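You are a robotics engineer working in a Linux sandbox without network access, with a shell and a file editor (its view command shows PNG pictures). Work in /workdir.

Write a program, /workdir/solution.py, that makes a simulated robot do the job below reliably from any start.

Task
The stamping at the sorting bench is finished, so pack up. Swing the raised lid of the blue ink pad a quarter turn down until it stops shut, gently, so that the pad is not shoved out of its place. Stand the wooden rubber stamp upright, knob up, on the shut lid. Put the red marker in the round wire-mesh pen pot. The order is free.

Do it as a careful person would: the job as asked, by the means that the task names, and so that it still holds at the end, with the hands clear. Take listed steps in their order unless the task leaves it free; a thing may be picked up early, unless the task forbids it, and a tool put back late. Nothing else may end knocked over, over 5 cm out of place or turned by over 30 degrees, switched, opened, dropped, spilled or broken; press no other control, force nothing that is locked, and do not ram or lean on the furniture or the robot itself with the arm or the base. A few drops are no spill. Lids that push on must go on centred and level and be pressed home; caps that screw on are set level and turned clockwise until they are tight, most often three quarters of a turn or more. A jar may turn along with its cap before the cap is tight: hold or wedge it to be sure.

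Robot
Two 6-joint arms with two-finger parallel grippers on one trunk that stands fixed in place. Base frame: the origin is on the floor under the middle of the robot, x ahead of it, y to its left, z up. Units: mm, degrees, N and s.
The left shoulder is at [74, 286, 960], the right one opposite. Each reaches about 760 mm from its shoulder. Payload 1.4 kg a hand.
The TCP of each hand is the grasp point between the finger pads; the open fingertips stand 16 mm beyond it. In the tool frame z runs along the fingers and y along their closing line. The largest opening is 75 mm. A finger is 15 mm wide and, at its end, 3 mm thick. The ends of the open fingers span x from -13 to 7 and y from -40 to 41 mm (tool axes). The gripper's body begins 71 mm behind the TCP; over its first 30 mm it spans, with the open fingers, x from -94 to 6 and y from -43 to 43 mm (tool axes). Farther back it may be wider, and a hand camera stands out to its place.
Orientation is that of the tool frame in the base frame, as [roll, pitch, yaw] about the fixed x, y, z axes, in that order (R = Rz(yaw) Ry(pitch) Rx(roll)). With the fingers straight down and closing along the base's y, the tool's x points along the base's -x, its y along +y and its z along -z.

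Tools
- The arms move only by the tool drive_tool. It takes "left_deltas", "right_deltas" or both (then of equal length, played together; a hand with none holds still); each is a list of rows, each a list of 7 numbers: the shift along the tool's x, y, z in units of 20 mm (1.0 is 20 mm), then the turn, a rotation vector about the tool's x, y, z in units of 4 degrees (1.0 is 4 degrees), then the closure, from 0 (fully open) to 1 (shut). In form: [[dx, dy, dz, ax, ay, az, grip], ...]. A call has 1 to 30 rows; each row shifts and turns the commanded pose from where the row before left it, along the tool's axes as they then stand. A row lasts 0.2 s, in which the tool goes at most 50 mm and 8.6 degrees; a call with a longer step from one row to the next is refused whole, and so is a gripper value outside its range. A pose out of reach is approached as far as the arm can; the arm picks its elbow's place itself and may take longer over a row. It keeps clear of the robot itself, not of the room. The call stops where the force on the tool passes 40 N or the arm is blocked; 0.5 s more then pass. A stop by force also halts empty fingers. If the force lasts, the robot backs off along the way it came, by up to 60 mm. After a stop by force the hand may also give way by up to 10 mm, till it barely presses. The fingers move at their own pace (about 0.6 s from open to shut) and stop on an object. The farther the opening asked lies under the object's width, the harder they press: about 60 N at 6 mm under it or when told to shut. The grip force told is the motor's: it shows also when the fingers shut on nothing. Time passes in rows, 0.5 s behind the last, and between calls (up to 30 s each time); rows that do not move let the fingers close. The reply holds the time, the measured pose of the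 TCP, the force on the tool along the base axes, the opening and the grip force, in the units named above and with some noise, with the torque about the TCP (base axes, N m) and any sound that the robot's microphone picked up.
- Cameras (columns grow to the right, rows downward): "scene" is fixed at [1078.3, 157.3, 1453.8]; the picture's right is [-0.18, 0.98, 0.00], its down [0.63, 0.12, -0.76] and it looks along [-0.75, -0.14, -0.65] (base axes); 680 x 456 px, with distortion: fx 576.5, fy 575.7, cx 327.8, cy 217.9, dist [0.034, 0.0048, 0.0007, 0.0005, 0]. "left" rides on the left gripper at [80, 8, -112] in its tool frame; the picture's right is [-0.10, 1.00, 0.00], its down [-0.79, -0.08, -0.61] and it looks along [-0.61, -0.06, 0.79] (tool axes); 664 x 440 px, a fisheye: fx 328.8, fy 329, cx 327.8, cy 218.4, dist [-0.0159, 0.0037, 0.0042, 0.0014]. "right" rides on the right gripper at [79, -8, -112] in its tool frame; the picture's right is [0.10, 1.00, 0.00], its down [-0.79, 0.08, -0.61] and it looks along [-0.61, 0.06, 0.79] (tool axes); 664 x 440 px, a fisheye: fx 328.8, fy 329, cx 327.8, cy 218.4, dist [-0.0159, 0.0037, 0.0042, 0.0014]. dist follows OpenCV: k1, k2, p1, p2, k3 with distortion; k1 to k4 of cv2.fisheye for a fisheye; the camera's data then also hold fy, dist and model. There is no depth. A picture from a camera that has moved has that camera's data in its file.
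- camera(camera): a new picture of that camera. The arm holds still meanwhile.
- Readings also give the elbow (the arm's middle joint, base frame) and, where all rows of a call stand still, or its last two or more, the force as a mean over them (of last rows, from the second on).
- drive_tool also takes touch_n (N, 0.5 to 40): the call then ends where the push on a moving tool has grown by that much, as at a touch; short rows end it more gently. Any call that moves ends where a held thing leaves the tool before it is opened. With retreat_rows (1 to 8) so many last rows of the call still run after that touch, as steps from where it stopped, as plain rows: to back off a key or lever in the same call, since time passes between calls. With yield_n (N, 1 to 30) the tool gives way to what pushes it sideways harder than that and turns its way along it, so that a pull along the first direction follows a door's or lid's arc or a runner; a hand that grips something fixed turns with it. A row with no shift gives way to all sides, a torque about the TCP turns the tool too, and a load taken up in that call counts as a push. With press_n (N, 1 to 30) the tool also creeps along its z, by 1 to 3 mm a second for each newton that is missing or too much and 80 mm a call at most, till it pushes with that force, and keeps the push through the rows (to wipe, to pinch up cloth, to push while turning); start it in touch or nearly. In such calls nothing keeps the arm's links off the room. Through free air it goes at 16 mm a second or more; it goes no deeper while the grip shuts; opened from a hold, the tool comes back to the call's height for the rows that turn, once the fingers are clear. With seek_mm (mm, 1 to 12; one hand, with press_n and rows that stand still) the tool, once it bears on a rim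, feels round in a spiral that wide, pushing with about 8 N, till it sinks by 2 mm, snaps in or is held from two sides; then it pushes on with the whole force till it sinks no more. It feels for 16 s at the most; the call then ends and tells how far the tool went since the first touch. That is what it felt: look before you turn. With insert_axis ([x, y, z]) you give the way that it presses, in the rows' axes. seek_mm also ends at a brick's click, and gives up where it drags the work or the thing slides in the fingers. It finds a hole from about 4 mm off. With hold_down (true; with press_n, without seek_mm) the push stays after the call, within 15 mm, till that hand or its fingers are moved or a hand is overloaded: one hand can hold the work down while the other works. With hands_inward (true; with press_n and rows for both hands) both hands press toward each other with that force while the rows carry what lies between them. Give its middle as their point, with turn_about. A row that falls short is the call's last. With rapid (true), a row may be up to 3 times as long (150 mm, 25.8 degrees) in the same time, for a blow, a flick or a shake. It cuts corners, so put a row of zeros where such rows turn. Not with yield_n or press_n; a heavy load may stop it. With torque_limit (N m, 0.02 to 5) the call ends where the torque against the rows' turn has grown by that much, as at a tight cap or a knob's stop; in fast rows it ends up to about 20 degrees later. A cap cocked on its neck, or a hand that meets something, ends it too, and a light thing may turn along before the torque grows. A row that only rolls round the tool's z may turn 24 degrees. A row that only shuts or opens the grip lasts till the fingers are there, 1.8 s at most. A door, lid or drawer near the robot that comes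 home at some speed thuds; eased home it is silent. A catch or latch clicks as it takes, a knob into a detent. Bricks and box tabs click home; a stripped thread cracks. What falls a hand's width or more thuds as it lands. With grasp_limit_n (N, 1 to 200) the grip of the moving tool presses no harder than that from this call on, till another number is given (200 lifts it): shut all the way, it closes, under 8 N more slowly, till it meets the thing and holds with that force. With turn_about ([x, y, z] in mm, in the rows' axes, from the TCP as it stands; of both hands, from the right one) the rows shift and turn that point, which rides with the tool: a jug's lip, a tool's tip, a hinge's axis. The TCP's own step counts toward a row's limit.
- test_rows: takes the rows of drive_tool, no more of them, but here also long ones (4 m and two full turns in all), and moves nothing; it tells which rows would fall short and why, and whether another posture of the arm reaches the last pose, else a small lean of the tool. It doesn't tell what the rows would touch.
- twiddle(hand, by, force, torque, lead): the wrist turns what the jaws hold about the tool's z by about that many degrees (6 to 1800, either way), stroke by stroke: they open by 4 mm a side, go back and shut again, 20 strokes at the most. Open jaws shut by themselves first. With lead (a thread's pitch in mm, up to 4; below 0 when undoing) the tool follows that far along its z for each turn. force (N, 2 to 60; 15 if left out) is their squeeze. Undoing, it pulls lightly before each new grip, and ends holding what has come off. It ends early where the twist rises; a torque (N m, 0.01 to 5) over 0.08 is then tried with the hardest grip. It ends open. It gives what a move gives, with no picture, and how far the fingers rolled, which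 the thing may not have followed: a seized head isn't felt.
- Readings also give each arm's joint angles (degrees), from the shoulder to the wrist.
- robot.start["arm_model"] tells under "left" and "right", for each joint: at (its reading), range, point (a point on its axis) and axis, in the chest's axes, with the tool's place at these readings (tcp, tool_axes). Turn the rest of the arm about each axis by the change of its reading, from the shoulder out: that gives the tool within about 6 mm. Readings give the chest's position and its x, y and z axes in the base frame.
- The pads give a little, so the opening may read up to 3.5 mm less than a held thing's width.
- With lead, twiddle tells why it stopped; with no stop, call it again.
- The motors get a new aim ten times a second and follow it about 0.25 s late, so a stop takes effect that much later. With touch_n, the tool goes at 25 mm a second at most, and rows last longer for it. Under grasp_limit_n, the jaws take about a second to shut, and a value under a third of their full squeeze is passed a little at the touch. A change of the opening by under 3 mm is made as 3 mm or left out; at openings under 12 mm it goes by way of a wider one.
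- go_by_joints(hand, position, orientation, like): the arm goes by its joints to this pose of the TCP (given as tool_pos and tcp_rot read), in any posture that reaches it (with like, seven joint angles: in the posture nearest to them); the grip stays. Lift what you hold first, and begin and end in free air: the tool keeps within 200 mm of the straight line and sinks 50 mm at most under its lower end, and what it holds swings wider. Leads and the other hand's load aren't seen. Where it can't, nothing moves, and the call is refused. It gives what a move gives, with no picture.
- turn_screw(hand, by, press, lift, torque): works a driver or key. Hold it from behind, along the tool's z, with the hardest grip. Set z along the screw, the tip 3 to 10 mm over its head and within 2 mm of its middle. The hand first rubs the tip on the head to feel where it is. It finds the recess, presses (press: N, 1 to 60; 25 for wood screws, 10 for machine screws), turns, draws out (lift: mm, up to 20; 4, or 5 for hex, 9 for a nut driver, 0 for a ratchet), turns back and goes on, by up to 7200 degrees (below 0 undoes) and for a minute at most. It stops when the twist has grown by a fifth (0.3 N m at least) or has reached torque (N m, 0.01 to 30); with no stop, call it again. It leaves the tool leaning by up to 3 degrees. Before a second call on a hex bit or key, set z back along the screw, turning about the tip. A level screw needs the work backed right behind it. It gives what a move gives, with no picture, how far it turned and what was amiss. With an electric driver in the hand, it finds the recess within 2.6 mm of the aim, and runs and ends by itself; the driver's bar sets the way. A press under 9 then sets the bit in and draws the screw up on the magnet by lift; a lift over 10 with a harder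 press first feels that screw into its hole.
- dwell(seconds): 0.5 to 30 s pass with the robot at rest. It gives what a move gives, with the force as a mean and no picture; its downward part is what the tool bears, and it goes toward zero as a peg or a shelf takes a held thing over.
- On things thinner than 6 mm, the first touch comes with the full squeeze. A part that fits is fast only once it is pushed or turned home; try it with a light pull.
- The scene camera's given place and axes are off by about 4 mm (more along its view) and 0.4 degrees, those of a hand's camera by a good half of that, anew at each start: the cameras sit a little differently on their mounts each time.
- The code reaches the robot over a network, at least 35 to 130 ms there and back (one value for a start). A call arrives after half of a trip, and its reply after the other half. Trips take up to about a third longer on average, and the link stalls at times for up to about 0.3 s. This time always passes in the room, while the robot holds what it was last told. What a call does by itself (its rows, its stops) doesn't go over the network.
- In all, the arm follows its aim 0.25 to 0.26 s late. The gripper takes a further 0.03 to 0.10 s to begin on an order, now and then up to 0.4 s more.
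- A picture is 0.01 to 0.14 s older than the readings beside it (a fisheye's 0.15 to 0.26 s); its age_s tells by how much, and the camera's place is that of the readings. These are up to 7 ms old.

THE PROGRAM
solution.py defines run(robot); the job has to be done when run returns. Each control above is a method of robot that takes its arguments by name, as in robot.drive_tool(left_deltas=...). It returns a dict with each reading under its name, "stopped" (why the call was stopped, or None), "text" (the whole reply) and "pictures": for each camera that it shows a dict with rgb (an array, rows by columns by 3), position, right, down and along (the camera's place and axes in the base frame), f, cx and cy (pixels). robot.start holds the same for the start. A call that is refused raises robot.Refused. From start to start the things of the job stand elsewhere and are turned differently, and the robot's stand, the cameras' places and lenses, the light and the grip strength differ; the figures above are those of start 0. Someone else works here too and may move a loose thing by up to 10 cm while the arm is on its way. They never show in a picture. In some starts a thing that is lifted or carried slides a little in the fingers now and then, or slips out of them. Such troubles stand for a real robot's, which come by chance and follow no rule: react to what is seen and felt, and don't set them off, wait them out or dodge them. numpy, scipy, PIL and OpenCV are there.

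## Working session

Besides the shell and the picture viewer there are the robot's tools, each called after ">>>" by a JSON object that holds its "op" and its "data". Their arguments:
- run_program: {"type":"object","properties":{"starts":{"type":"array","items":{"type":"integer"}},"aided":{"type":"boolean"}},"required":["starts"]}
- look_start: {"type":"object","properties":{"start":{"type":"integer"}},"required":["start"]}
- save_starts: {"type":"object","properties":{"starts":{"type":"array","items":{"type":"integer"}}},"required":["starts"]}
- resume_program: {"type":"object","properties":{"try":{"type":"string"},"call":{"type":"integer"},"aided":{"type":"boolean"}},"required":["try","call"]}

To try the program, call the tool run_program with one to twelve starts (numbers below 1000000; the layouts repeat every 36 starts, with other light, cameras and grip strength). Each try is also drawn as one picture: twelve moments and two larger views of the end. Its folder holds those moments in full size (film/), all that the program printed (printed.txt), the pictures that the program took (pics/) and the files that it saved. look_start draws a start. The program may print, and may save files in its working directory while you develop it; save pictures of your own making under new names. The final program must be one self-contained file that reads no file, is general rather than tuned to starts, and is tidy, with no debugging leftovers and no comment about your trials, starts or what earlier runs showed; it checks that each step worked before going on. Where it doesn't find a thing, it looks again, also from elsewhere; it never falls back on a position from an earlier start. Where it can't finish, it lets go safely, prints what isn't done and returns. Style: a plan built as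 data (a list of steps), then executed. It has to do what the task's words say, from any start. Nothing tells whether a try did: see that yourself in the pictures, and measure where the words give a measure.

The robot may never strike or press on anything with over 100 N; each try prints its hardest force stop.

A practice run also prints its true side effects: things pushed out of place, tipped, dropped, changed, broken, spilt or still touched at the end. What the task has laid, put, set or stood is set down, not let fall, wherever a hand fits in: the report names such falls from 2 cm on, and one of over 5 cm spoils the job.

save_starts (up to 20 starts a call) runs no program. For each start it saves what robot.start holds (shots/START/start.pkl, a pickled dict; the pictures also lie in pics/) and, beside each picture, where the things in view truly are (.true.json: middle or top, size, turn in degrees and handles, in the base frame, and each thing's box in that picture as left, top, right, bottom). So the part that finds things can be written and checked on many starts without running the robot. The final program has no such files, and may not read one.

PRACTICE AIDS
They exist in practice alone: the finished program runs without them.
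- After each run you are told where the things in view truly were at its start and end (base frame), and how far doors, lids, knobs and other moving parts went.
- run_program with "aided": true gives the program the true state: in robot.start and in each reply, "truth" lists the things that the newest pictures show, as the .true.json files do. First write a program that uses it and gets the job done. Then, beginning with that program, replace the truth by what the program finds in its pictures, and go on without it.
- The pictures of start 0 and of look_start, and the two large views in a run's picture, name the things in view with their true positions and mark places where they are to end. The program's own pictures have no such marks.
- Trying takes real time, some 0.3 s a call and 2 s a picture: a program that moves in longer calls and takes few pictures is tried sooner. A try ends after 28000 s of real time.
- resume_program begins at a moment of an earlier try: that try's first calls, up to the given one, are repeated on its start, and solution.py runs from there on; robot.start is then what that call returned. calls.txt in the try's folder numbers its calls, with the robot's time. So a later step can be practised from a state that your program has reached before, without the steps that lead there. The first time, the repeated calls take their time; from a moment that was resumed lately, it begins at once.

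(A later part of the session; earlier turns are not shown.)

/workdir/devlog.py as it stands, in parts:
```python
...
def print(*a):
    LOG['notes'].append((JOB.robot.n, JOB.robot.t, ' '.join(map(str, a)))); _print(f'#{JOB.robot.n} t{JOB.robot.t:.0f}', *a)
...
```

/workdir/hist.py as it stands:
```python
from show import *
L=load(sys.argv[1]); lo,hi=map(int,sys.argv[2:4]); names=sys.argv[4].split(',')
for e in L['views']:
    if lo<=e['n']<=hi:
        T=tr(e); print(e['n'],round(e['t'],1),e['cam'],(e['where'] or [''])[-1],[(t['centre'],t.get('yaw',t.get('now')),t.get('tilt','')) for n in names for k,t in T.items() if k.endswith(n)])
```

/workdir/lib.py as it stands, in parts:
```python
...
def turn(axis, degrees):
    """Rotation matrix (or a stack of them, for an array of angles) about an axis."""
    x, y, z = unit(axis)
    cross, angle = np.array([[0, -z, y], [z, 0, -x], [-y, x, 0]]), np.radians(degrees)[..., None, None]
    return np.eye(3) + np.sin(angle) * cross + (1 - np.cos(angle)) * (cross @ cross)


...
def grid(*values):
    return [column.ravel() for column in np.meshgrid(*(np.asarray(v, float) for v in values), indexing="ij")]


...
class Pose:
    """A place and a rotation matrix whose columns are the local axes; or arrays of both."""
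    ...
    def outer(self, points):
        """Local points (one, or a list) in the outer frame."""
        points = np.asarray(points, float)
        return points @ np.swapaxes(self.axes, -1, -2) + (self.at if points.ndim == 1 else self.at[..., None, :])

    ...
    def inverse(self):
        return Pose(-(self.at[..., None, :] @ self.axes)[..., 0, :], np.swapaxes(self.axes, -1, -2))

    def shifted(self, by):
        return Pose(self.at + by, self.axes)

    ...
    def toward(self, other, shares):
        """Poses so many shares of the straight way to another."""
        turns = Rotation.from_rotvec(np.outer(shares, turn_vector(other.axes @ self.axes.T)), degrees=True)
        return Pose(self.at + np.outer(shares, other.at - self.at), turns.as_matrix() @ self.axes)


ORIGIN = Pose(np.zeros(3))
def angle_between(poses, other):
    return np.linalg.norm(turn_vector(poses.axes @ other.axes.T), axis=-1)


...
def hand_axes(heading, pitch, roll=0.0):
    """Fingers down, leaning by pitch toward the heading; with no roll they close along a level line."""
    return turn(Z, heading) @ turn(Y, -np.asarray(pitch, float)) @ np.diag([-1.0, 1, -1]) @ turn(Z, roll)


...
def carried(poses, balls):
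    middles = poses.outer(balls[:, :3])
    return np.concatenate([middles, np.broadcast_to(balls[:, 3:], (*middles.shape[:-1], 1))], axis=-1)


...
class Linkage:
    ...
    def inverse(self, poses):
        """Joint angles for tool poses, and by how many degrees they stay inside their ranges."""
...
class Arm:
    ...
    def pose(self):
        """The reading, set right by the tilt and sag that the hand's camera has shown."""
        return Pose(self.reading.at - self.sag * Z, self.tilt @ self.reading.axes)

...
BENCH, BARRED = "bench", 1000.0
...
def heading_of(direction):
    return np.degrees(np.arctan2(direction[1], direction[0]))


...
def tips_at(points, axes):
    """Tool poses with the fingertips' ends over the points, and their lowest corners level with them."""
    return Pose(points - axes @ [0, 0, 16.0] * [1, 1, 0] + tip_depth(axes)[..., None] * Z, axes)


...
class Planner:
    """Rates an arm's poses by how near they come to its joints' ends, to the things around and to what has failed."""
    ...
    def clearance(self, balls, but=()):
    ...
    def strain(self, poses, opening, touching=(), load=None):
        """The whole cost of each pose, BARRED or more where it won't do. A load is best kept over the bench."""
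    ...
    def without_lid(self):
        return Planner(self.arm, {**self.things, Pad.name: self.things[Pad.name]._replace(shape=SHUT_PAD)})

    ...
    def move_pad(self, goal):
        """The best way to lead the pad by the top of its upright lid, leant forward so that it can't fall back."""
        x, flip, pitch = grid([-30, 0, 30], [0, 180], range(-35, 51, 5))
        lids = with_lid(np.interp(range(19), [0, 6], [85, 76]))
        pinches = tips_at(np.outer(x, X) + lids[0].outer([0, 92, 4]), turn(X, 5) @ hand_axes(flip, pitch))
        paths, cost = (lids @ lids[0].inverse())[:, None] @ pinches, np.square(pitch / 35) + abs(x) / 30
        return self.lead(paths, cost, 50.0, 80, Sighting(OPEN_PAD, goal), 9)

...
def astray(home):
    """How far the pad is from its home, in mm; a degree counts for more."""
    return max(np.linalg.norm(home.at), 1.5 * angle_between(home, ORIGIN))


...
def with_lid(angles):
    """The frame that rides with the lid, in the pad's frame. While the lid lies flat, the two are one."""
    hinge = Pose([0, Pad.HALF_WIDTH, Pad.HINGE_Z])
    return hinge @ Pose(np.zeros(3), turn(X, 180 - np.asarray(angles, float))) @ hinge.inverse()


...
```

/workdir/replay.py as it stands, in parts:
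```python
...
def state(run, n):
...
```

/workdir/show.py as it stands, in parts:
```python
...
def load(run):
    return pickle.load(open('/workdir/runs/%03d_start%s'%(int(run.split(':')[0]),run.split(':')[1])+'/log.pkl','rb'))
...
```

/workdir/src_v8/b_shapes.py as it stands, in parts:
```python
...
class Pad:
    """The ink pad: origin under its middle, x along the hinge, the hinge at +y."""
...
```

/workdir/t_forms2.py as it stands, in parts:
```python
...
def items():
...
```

View /workdir/v/s.png

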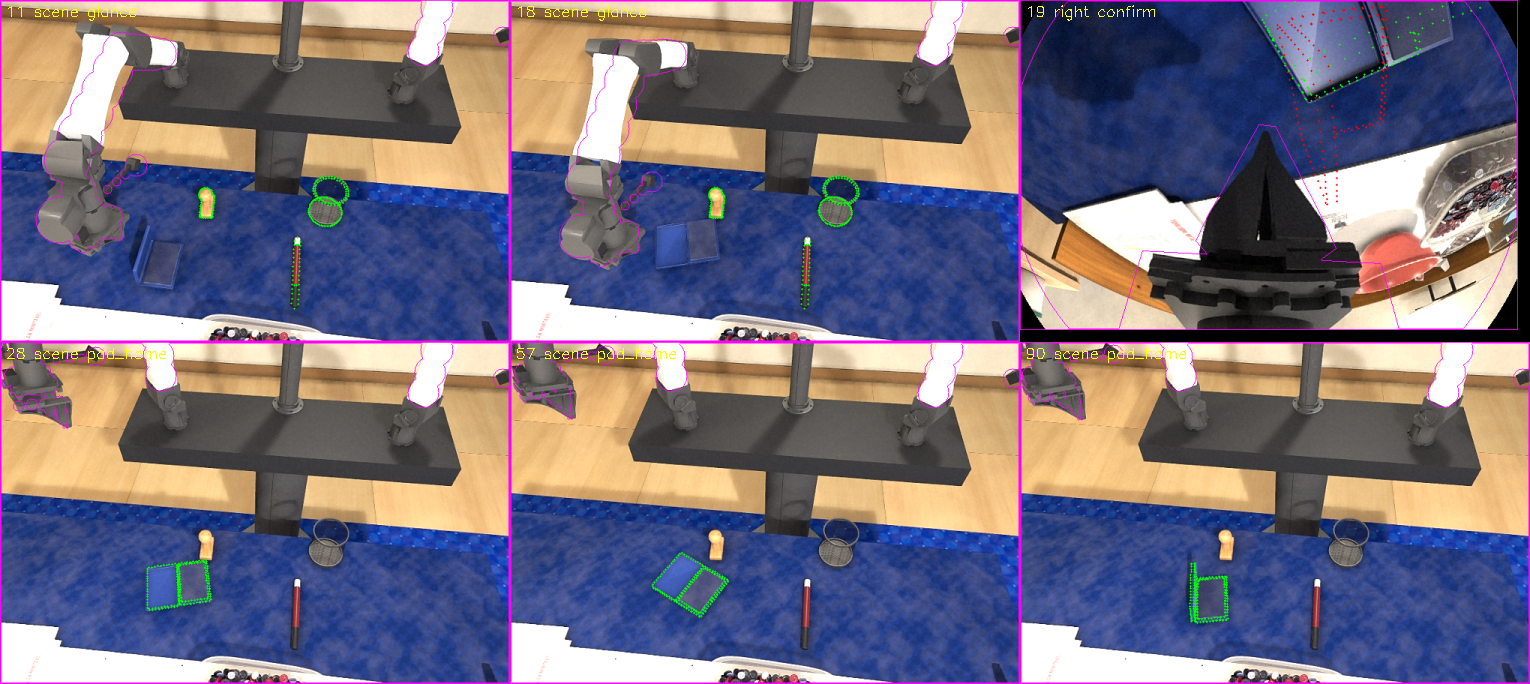

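```bash
cd /workdir; export OMP_NUM_THREADS=1 OPENBLAS_NUM_THREADS=1; cat > t_tmp.py <<'E'
from replay import *
L = load('093:3002')
job = state('093:3002', 90)
f = lambda n: [x for e in L['views'] if e['n']==n for x in e['finds'] if x['kind']=='find_again'][-1]['new']
place = Pose(*f(28)[1]); now = Pose(*f(90)[1])
home = now.inverse() @ place
print('home', home.at, angle_between(home, ORIGIN), astray(home))
print({k:(np.round(v.pose.at), heading_of(v.pose.axes[:,0])) for k,v in job.things.items()})
for arm in job.arms:
    P = Planner(arm, job.things)
    for share in (1, .75, .5, .25):
        goal = ORIGIN.toward(home, [share])[0]
        x, flip, pitch = grid([-30, 0, 30], [0, 180], range(-35, 51, 5))
        lids = with_lid(np.interp(range(19), [0, 6], [85, 76]))
        pinches = tips_at(np.outer(x, X) + lids[0].outer([0, 92, 4]), turn(X, 5) @ hand_axes(flip, pitch))
        paths, cost = (lids @ lids[0].inverse())[:, None] @ pinches, np.square(pitch / 35) + abs(x) / 30
        pad, touching = P.things[Pad.name].pose, (Pad.name, BENCH)
        pads = ORIGIN.toward(goal, np.linspace(0, 1, len(paths.at)))
        paths = pads[:, None] @ paths
        c1 = P.strain(pad @ paths[0], 50., touching); c2 = P.strain(pad @ paths[0].shifted(40 * Z), 50.); c3 = P.without_lid().strain(pad @ paths[3::3], 0, touching).max(0)
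        lids = pads @ with_lid(80) @ Pose(Pad.WIDTH * Y)
        gaps = P.clearance(np.hstack([carried(pad @ frames, Pad.balls) for frames in (pads, lids)]), touching)
        i = np.argmin(c1+c2+c3+cost)
        print(arm.side, share, c1[i].round(), c2[i].round(), c3[i].round(), x[i], flip[i], pitch[i], gaps.round()[::3], P.move_pad(goal)[0])
print(Pad.balls)
E
python t_tmp.py; cat src/b_shapes.py | sed -n 1,140p
```

```text
home [42.79123068 -5.21821644  0.        ] 3.399848784231228 43.108226663928676
{'ink pad': (array([ 495., -188.,  720.]), -168.8542295288314), 'pen pot': (array([352., 124., 720.]), -4.671813028316071), 'red marker': (array([438.,  58., 727.]), -0.13782234665064125), 'rubber stamp': (array([ 380., -166.,  720.]), 1.9426209153156373)}
left 1 2066.0 2074.0 2036.0 30.0 180.0 50.0 [23. 15.  8.  1. -7. -9. -9.] 7195.092761957616
left 0.75 2066.0 2074.0 2036.0 30.0 180.0 50.0 [23. 17. 12.  6.  1. -5. -9.] 7195.217155174865
left 0.5 2066.0 2074.0 2037.0 30.0 180.0 50.0 [23. 19. 15. 12.  8.  4.  1.] 7195.351817793751
left 0.25 2066.0 2074.0 2037.0 30.0 180.0 50.0 [23. 21. 19. 17. 15. 13. 12.] 6195.4967931432175
right 1 0.0 0.0 0.0 0.0 180.0 0.0 [23. 15.  8.  1. -7. -9. -9.] 1000.0174930100858
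right 0.75 0.0 0.0 0.0 0.0 180.0 0.0 [23. 17. 12.  6.  1. -5. -9.] 1000.0174930100858
right 0.5 0.0 0.0 0.0 0.0 180.0 0.0 [23. 19. 15. 12.  8.  4.  1.] 1000.0174930100858
right 0.25 0.0 0.0 0.0 0.0 180.0 0.0 [23. 21. 19. 17. 15. 13. 12.] 0.017493010085751826
[[-48. -29.   5.   9.]
 [-48.   0.   5.   9.]
 [-48.  29.   5.   9.]
 [-24. -29.   5.   9.]
 [-24.   0.   5.   9.]
 [-24.  29.   5.   9.]
 [  0. -29.   5.   9.]
 [  0.   0.   5.   9.]
 [  0.  29.   5.   9.]
 [ 24. -29.   5.   9.]
 [ 24.   0.   5.   9.]
 [ 24.  29.   5.   9.]
 [ 48. -29.   5.   9.]
 [ 48.   0.   5.   9.]
 [ 48.  29.   5.   9.]]


# ---------------------------------------------------------------- what the things look like

EDGE_BINS = 12
WOOD, RED, SHADED_RED, WHITE, GREY, TIN, FELT, LID, HIDDEN, CLOTH = COLOURS = range(EDGE_BINS, EDGE_BINS + 10)

# Outline points with their tangents, and points that should show a colour, in the thing's own frame.
Template = namedtuple("Template", "points tangents spots colours")


class Box:
    def __init__(self, low, high, pose=ORIGIN):
        self.low, self.high, self.pose = np.array(low, float), np.array(high, float), pose

    def outline(self, eye, step):
        points, tangents = [], []
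        for axis, corner in product(range(3), product(*zip(self.low, self.high))):
            if corner[axis] == self.low[axis] and self.high[axis] - self.low[axis] > 10:
                line = np.outer(spaced(0, self.high[axis] - self.low[axis], step), np.eye(3)[axis]) + corner
                points.append(self.pose.outer(line))
                tangents.append(np.tile(self.pose.axes[:, axis], (len(line), 1)))
        return np.vstack(points), np.vstack(tangents)

    def covers(self, eye, points, beyond):
        """Whether the sight line to each point (with beyond: also past it) runs through the box."""
        start = self.pose.inner(eye)
        ray = self.pose.inner(points) - start + 1e-9
        a, b = (self.low + 0.5 - start) / ray, (self.high - 0.5 - start) / ray
        enter, leave = np.minimum(a, b).max(-1), np.maximum(a, b).min(-1)
        return (enter < leave) & (beyond | (enter < 1))

    def distance(self, points):
        local = self.pose.inner(points)
        return np.linalg.norm(local - np.clip(local, self.low, self.high), axis=-1)


class Ball:
    def __init__(self, middle, radius):
        self.middle, self.radius = np.array(middle, float), radius

    def outline(self, eye, step):
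        sight = unit(self.middle - eye)
        spokes = turn(sight, spaced(0, 360, np.degrees(step / self.radius))) @ unit(np.cross(sight, [0.6, 0.7, 0.1]))
        return self.middle + self.radius * spokes, np.cross(sight, spokes)

    def covers(self, eye, points, beyond):
        ray = unit(points - eye)
        depth = ray @ (self.middle - eye)
        near = np.linalg.norm(eye + depth[:, None] * ray - self.middle, axis=1) < self.radius - 0.5
        return near & (beyond | (depth < np.linalg.norm(points - eye, axis=1)))

    def distance(self, points):
        return np.linalg.norm(points - self.middle, axis=-1) - self.radius


class Post:
    """An upright cylinder."""

    def __init__(self, foot, radius, height):
        self.foot, self.radius, self.height = np.array(foot, float), radius, height

    def distance(self, points):
        x, y, z = np.moveaxis(points - self.foot, -1, 0)
        return np.hypot(np.maximum(np.hypot(x, y) - self.radius, 0), z - np.clip(z, 0, self.height))


CROSSBEAM = Box([-70, -430, 803], [168, 430, 872])
CROSSBEAM_TOP = np.array(list(product([-40, 150], [-230, 230], [872])), float)
CROSSBEAM_TINT = np.array([1.04, 1, 0.95])
TRUNK = [CROSSBEAM, Post((0, 0, 0), 75, 810), Post((0, 0, 860), 40, 700),
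         Post((60, 300, 860), 48, 130), Post((60, -300, 860), 48, 130)]


def seen_outline(solids, eye, step, silhouette):
    points, tangents = map(np.vstack, zip(*(solid.outline(eye, step) for solid in solids)))
    hidden = np.any([solid.covers(eye, points, silhouette) for solid in solids], axis=0)
    shown = ~hidden | hidden.all()
    return points[shown], tangents[shown]


def ring(radius, height, step):
    spokes = turn(Z, spaced(0, 360, np.degrees(step / radius))) @ X
    return radius * spokes + height * Z, np.cross(Z, spokes)


def painted(*groups):
    spots = np.vstack([np.reshape(points, (-1, 3)) for _, points in groups]).astype(float)
    return spots, np.concatenate([np.full(np.size(points) // 3, colour) for colour, points in groups])


class Pad:
    """The ink pad: origin under its middle, x along the hinge, the hinge at +y."""
    name = "ink pad"
    HALF_LENGTH, HALF_WIDTH, WIDTH, HINGE_Z, FELT_Z, TOP = 55.0, 36.0, 72.0, 8.0, 10.0, 15.0
    rest, key_spot, key_colour, span = ORIGIN, 8 * Z, TIN, 66.0
    balls = np.array(list(product([-48, -24, 0, 24, 48], [-29, 0, 29], [5], [9])), float)

    def __init__(self, lid_angle, lid_colour, fair):
        self.lid_angle, self.lid_colour, self.fair = lid_angle, lid_colour, fair
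        self.yaws = np.arange(0, 360 if lid_angle else 180, 7.5)
        a, b = self.HALF_LENGTH, self.HALF_WIDTH
        self.lid = Pose(np.array([0, b, self.HINGE_Z]), turn(X, -lid_angle))
        self.solids = [Box([-a, -b, 0], [a, b, self.TOP])] if not lid_angle else [
            Box([-a, -b, 5], [a, b, 7]),
            Box([5.5 - a, 4.5 - b, 8.8], [a - 5.5, b - 4.5, self.FELT_Z]),
            Box([0.5 - a, 0.5 - 2 * b, 0], [a - 0.5, -1, 7.5], self.lid)]

    def template(self, eye, step):
        face = np.array(list(product([-36, -12, 12, 36], [-18, 18], [self.FELT_Z])))
        lid = self.lid.outer(face - [0, self.HALF_WIDTH, 5])
        behind = 122 if self.lid_angle > 90 else 50
        around = [*product([-35, 35], [-50, behind], [0]), (-69, 0, 0), (69, 0, 0)]
        hidden = self.solids[-1].covers(eye, face, False)
        inside = [(FELT, face[~hidden]), (HIDDEN, face[hidden]), (self.lid_colour, lid[::2])]
        faces = inside if self.lid_angle else [(LID, lid)]
        return Template(*seen_outline(self.solids, eye, 2 * step, False), *painted(*faces, (CLOTH, around)))


class LidSides:
    """The short edges of a pad's lid, which best tell one that lies flat open from one that stands."""
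    key_spot = Pad.key_spot

    def __init__(self, pad):
        self.pad = pad

    def template(self, eye, step):
        whole = self.pad.template(eye, step)
        _, along, depth = self.pad.lid.inner(whole.points).T
        sides = (along < -16) & (abs(depth - 4) < 4.5) & (whole.tangents[:, 0] == 0)
        return whole._replace(points=whole.points[sides], tangents=whole.tangents[sides])


class Stamp:
    """The stamp: origin under its foot, z up to the knob, x along the block."""
    name = "rubber stamp"
    KNOB, KNOB_RADIUS = 60.5 * Z, 16.3
    key_spot, key_colour, span = 20 * Z, WOOD, 45.0
    solids = [Box([-30, -15, 3], [30, 15, 16]),
              Ball(KNOB, KNOB_RADIUS), Ball(47 * Z, 11), Ball(36 * Z, 7), Ball(25 * Z, 8)]
```

```bash
cd /workdir; export OMP_NUM_THREADS=1 OPENBLAS_NUM_THREADS=1; python hist.py 093:3007 0 110 pad,lid | cut -c1-150 | awk '{k=$5$6$7$8$9$10$11$12$13$14; if(k!=p)print; p=k}' | head -30; python show.py 093:3007 moves 0 42 | cut -c1-200; python show.py 093:3007 finds 0 42 | grep -i "again.*pad" | cut -c1-200
```

```text
3 10.6 scene locate [([500.0, -133.0, 726.0], 0.0, 0), ([500.0, -94.0, 764.0], 85.0, '')]
16 67.8 left search [([500.0, -133.0, 726.0], 0.0, 0), ([500.0, -94.0, 764.0], 85.0, ''), ([742.0, 278.0, 732.0], -90.0, 0)]
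18 72.5 left search [([500.0, -133.0, 726.0], 0.0, 0), ([500.0, -94.0, 764.0], 85.0, '')]
60 251.2 scene glance [([500.0, -133.0, 726.0], 0.0, 0), ([500.0, -94.0, 764.0], 85.0, ''), ([742.0, 278.0, 732.0], -90.0, 0)]
79 278.4 scene glance [([499.0, -134.0, 726.0], 0.0, 0), ([499.0, -134.0, 733.0], -0.0, '')]
86 301.2 scene glance [([499.0, -134.0, 726.0], 0.0, 0), ([499.0, -134.0, 733.0], -0.0, ''), ([742.0, 278.0, 732.0], -90.0, 0)]
1 6.8 l 28 do/retire/travel [235.2, 507.1, 1022.6] lag [1.7, 0.3, 2.6] 0.8 F [2, 0, 2] w 74.9  
2 10.6 r 14 do/retire/travel [233.7, -506.7, 1019.6] lag [0.3, 0.2, -0.4] 0.7 F [1, 2, -1] w 74.9  
4 32.6 r 12 do/overlook/travel [453.8, -381.5, 912.7] lag [-1.8, -1.7, 2.7] 0.7 F [-6, 1, -1] w 74.9  
6 39.8 r 24 do/overlook/travel [428.3, -54.9, 912.4] lag [-1.0, -2.5, 2.4] 0.6 F [-3, -3, 1] w 74.9  
8 44.8 r 14 do/overlook/travel [303.1, 117.3, 913.4] lag [0.0, -0.3, 3.4] 0.5 F [-4, -9, -3] w 74.9  
10 51.8 r 24 do/retire/travel [232.3, -505.2, 1020.0] lag [-1.1, 1.7, -0.0] 0.4 F [-2, 4, -3] w 74.9  
11 54.5 l 8 do/overlook/travel [257.4, 648.5, 911.2] lag [-0.4, -0.9, 1.2] 0.8 F [-3, -7, -2] w 74.9  
13 62.1 l 25 do/overlook/travel [348.0, 9.5, 912.7] lag [-1.3, 1.9, 2.7] 0.3 F [-7, 8, -4] w 74.9  
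15 67.8 l 17 do/overlook/travel [501.6, 77.5, 913.4] lag [-1.8, -0.3, 3.4] 0.4 F [-8, 4, -2] w 74.9  
17 72.5 l 11 do/overlook/travel [342.7, 138.7, 907.3] lag [1.4, -0.2, -2.7] 0.6 F [3, -1, 0] w 74.9  
19 80.9 l 30 do/overlook/travel [263.8, 616.6, 911.5] lag [0.3, -1.0, 1.7] 0.9 F [-3, -6, -2] w 74.9  
20 82.1 l 3 do/overlook/travel [258.9, 649.2, 911.4] lag [0.9, -2.0, 1.4] 0.6 F [-3, -8, -3] w 74.9  
22 88.6 l 20 do/overlook/travel [242.5, 560.0, 907.6] lag [-0.6, 0.0, -2.4] 1.1 F [2, 4, 1] w 74.9  
24 92.5 l 8 do/overlook/travel [240.4, 508.4, 908.1] lag [-1.0, 0.9, -1.9] 0.6 F [3, 4, 1] w 74.9  
26 97.5 l 13 do/overlook/travel [248.1, 630.3, 910.8] lag [-0.1, -2.5, 0.8] 0.7 F [-3, -9, -2] w 74.9  
28 102.8 l 13 do/retire/travel [233.2, 509.7, 1018.8] lag [-0.3, 2.9, -1.2] 0.8 F [-1, 1, -1] w 74.9  
29 107.7 r 19 shut_lid/face/travel [392.3, -58.6, 885.6] lag [-1.3, -3.3, 2.0] 0.8 F [0, 0, 0] w 74.9  
32 120.3 r 19 do/retire/travel [234.4, -505.3, 1019.6] lag [1.0, 1.6, -0.4] 0.3 F [-2, 3, -3] w 74.9  
34 155.0 r 24 do/overlook/travel [390.1, -32.2, 912.1] lag [-0.5, -2.9, 2.1] 0.5 F [-7, -6, -2] w 74.9  
36 169.8 r 6 do/overlook/travel [465.5, -169.8, 912.4] lag [-2.1, -0.9, 2.4] 0.8 F [-6, 0, -2] w 74.9  
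38 184.9 r 11 check_lid/overlook/travel [479.0, -151.0, 854.2] lag [0.0, -0.7, 4.2] 0.7 F [2, 0, 1] w 74.9  
41 196.6 r 19 do/retire/travel [232.6, -506.2, 1021.6] lag [-0.8, 0.7, 0.9] 0.5 F [-2, 4, -3] w 74.9  
31 right shut_lid/look again OPEN_PAD share 1.0 -> None off None {} 
40 right check_lid/look again OPEN_PAD share 0.99 -> ('OPEN_PAD', [498, -133, 728], 1.83, 'tilt', 1.8, 'sag', 0.7) off 3 {} 
```

```bash
cd /workdir; export OMP_NUM_THREADS=1 OPENBLAS_NUM_THREADS=1; python show.py 093:3007 finds 0 42 | cut -c1-200; python show.py 093:3007 views "[3,5,7,9,31,33,35,37,40]" 0.75
```

```text
3 scene do/locate any None share None -> ('OPEN_PAD', [429, 8, 728], 1.23, 'tilt', 0.0, 'sag', -0.0) off None {'OPEN_PAD': 0.88, 'LEANING_PAD': 1.23} 
3 scene do/locate any None share None -> ('POT', [476, -380, 722], 0.2, 'tilt', 0.0, 'sag', 0.0) off None {'POT': 0.2} 
3 scene do/locate any None share None -> ('MARKER', [523, 58, 727], 1.77, 'tilt', 0.1, 'sag', 0.0) off None {'MARKER': 1.77} 
3 scene do/locate any None share None -> ('STAMP', [258, 649, 740], 0.48, 'tilt', 0.0, 'sag', 0.0) off None {'STAMP': 0.48} 
5 right locate/search any None share None -> ('POT', [487, -152, 722], 0.02, 'tilt', 4.1, 'sag', 6.0) off None {'POT': 0.02} 
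7 right locate/search any None share None -> ('POT', [343, 138, 722], 3.09, 'tilt', 1.3, 'sag', -6.3) off None {'POT': 3.09} 
9 right locate/search any None share None -> ('POT', [341, 139, 722], 1.86, 'tilt', 1.8, 'sag', -1.3) off None {'POT': 1.86} 
12 left locate/search any None share None -> ('STAMP', [259, 549, 740], 0.79, 'tilt', 1.8, 'sag', 0.5) off None {'STAMP': 0.79} 
14 left locate/search any None share None -> ('STAMP', [542, 46, 740], -0.16, 'tilt', 1.4, 'sag', 0.3) off None {'STAMP': -0.16} 
16 left locate/search any None share None -> ('STAMP', [268, 23, 740], 0.62, 'tilt', 2.0, 'sag', 2.5) off None {'STAMP': 0.62} 
18 left locate/search any None share None -> ('STAMP', [310, -115, 740], -0.2, 'tilt', 1.2, 'sag', 0.6) off None {'STAMP': -0.2} 
21 left locate/search any None share None -> ('STAMP', [55, 552, 740], 0.55, 'tilt', 2.0, 'sag', 0.7) off None {'STAMP': 0.55} 
23 left locate/search any None share None -> ('STAMP', [241, 507, 740], 1.32, 'tilt', 5.6, 'sag', -11.7) off None {'STAMP': 1.32} 
25 left locate/search any None share None -> ('STAMP', [19, 584, 740], 0.59, 'tilt', 1.7, 'sag', -0.1) off None {'STAMP': 0.59} 
27 left locate/search any None share None -> ('STAMP', [53, 535, 740], 0.6, 'tilt', 0.4, 'sag', 1.0) off None {'STAMP': 0.6} 
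30 scene look/glance any None share None -> ('MARKER', [523, 58, 727], 2.15, 'tilt', 0.1, 'sag', -0.0) off None {'MARKER': 2.15} 
30 scene look/glance again MARKER share 1.0 -> ('MARKER', [523, 58, 727], 2.15, 'tilt', 0.1, 'sag', -0.0) off 1 {} 
30 scene look/glance any None share None -> ('POT', [346, 147, 722], 2.44, 'tilt', 0.0, 'sag', 0.1) off None {'POT': 2.44} 
30 scene look/glance again POT share 0.79 -> ('POT', [346, 147, 722], 2.44, 'tilt', 0.0, 'sag', 0.1) off 9 {} 
31 right shut_lid/look any None share None -> ('OPEN_PAD', [541, -34, 728], 0.96, 'tilt', 1.3, 'sag', 4.3) off None {'SHUT_PAD': 0.44, 'OPEN_PAD': 0.68, 'FLAT_PAD': 0.39, 'LEANING_PAD': 0.96} 
31 right shut_lid/look again OPEN_PAD share 1.0 -> None off None {} 
33 scene check_lid/locate any None share None -> ('OPEN_PAD', [431, 11, 728], 1.2, 'tilt', 0.1, 'sag', -0.0) off None {'SHUT_PAD': 0.74, 'OPEN_PAD': 0.82, 'FLAT_PAD': 0.35, 'LEANING_PAD': 1.2} 
35 right locate/search any None share None -> ('OPEN_PAD', [508, -129, 728], 1.73, 'tilt', 2.3, 'sag', -3.5) off None {'SHUT_PAD': 0.59, 'OPEN_PAD': 1.73, 'FLAT_PAD': 0.71} 
37 right locate/search any None share None -> ('OPEN_PAD', [499, -130, 728], 1.78, 'tilt', 2.1, 'sag', -4.0) off None {'SHUT_PAD': 0.62, 'OPEN_PAD': 1.78, 'FLAT_PAD': 1.29} 
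39 scene look/glance any None share None -> ('MARKER', [522, 59, 727], 1.62, 'tilt', 0.1, 'sag', 0.0) off None {'MARKER': 1.62} 
39 scene look/glance again MARKER share 0.88 -> ('MARKER', [522, 59, 727], 1.62, 'tilt', 0.1, 'sag', 0.0) off 2 {} 
39 scene look/glance any None share None -> ('POT', [346, 146, 722], 0.77, 'tilt', 0.0, 'sag', 0.0) off None {'POT': 0.77} 
39 scene look/glance again POT share 0.18 -> ('POT', [346, 146, 722], 0.77, 'tilt', 0.0, 'sag', 0.0) off 9 {} 
40 right check_lid/look any None share None -> ('OPEN_PAD', [498, -133, 728], 1.83, 'tilt', 1.8, 'sag', 0.7) off None {'SHUT_PAD': 0.82, 'OPEN_PAD': 1.83, 'FLAT_PAD': 0.56} 
40 right check_lid/look again OPEN_PAD share 0.99 -> ('OPEN_PAD', [498, -133, 728], 1.83, 'tilt', 1.8, 'sag', 0.7) off 3 {} 
42 scene do/locate any None share None -> ('STAMP', [258, 651, 740], 0.27, 'tilt', 0.0, 'sag', 0.0) off None {'STAMP': 0.27} 
[3, 5, 7, 9, 31, 33, 35, 37, 40]
```

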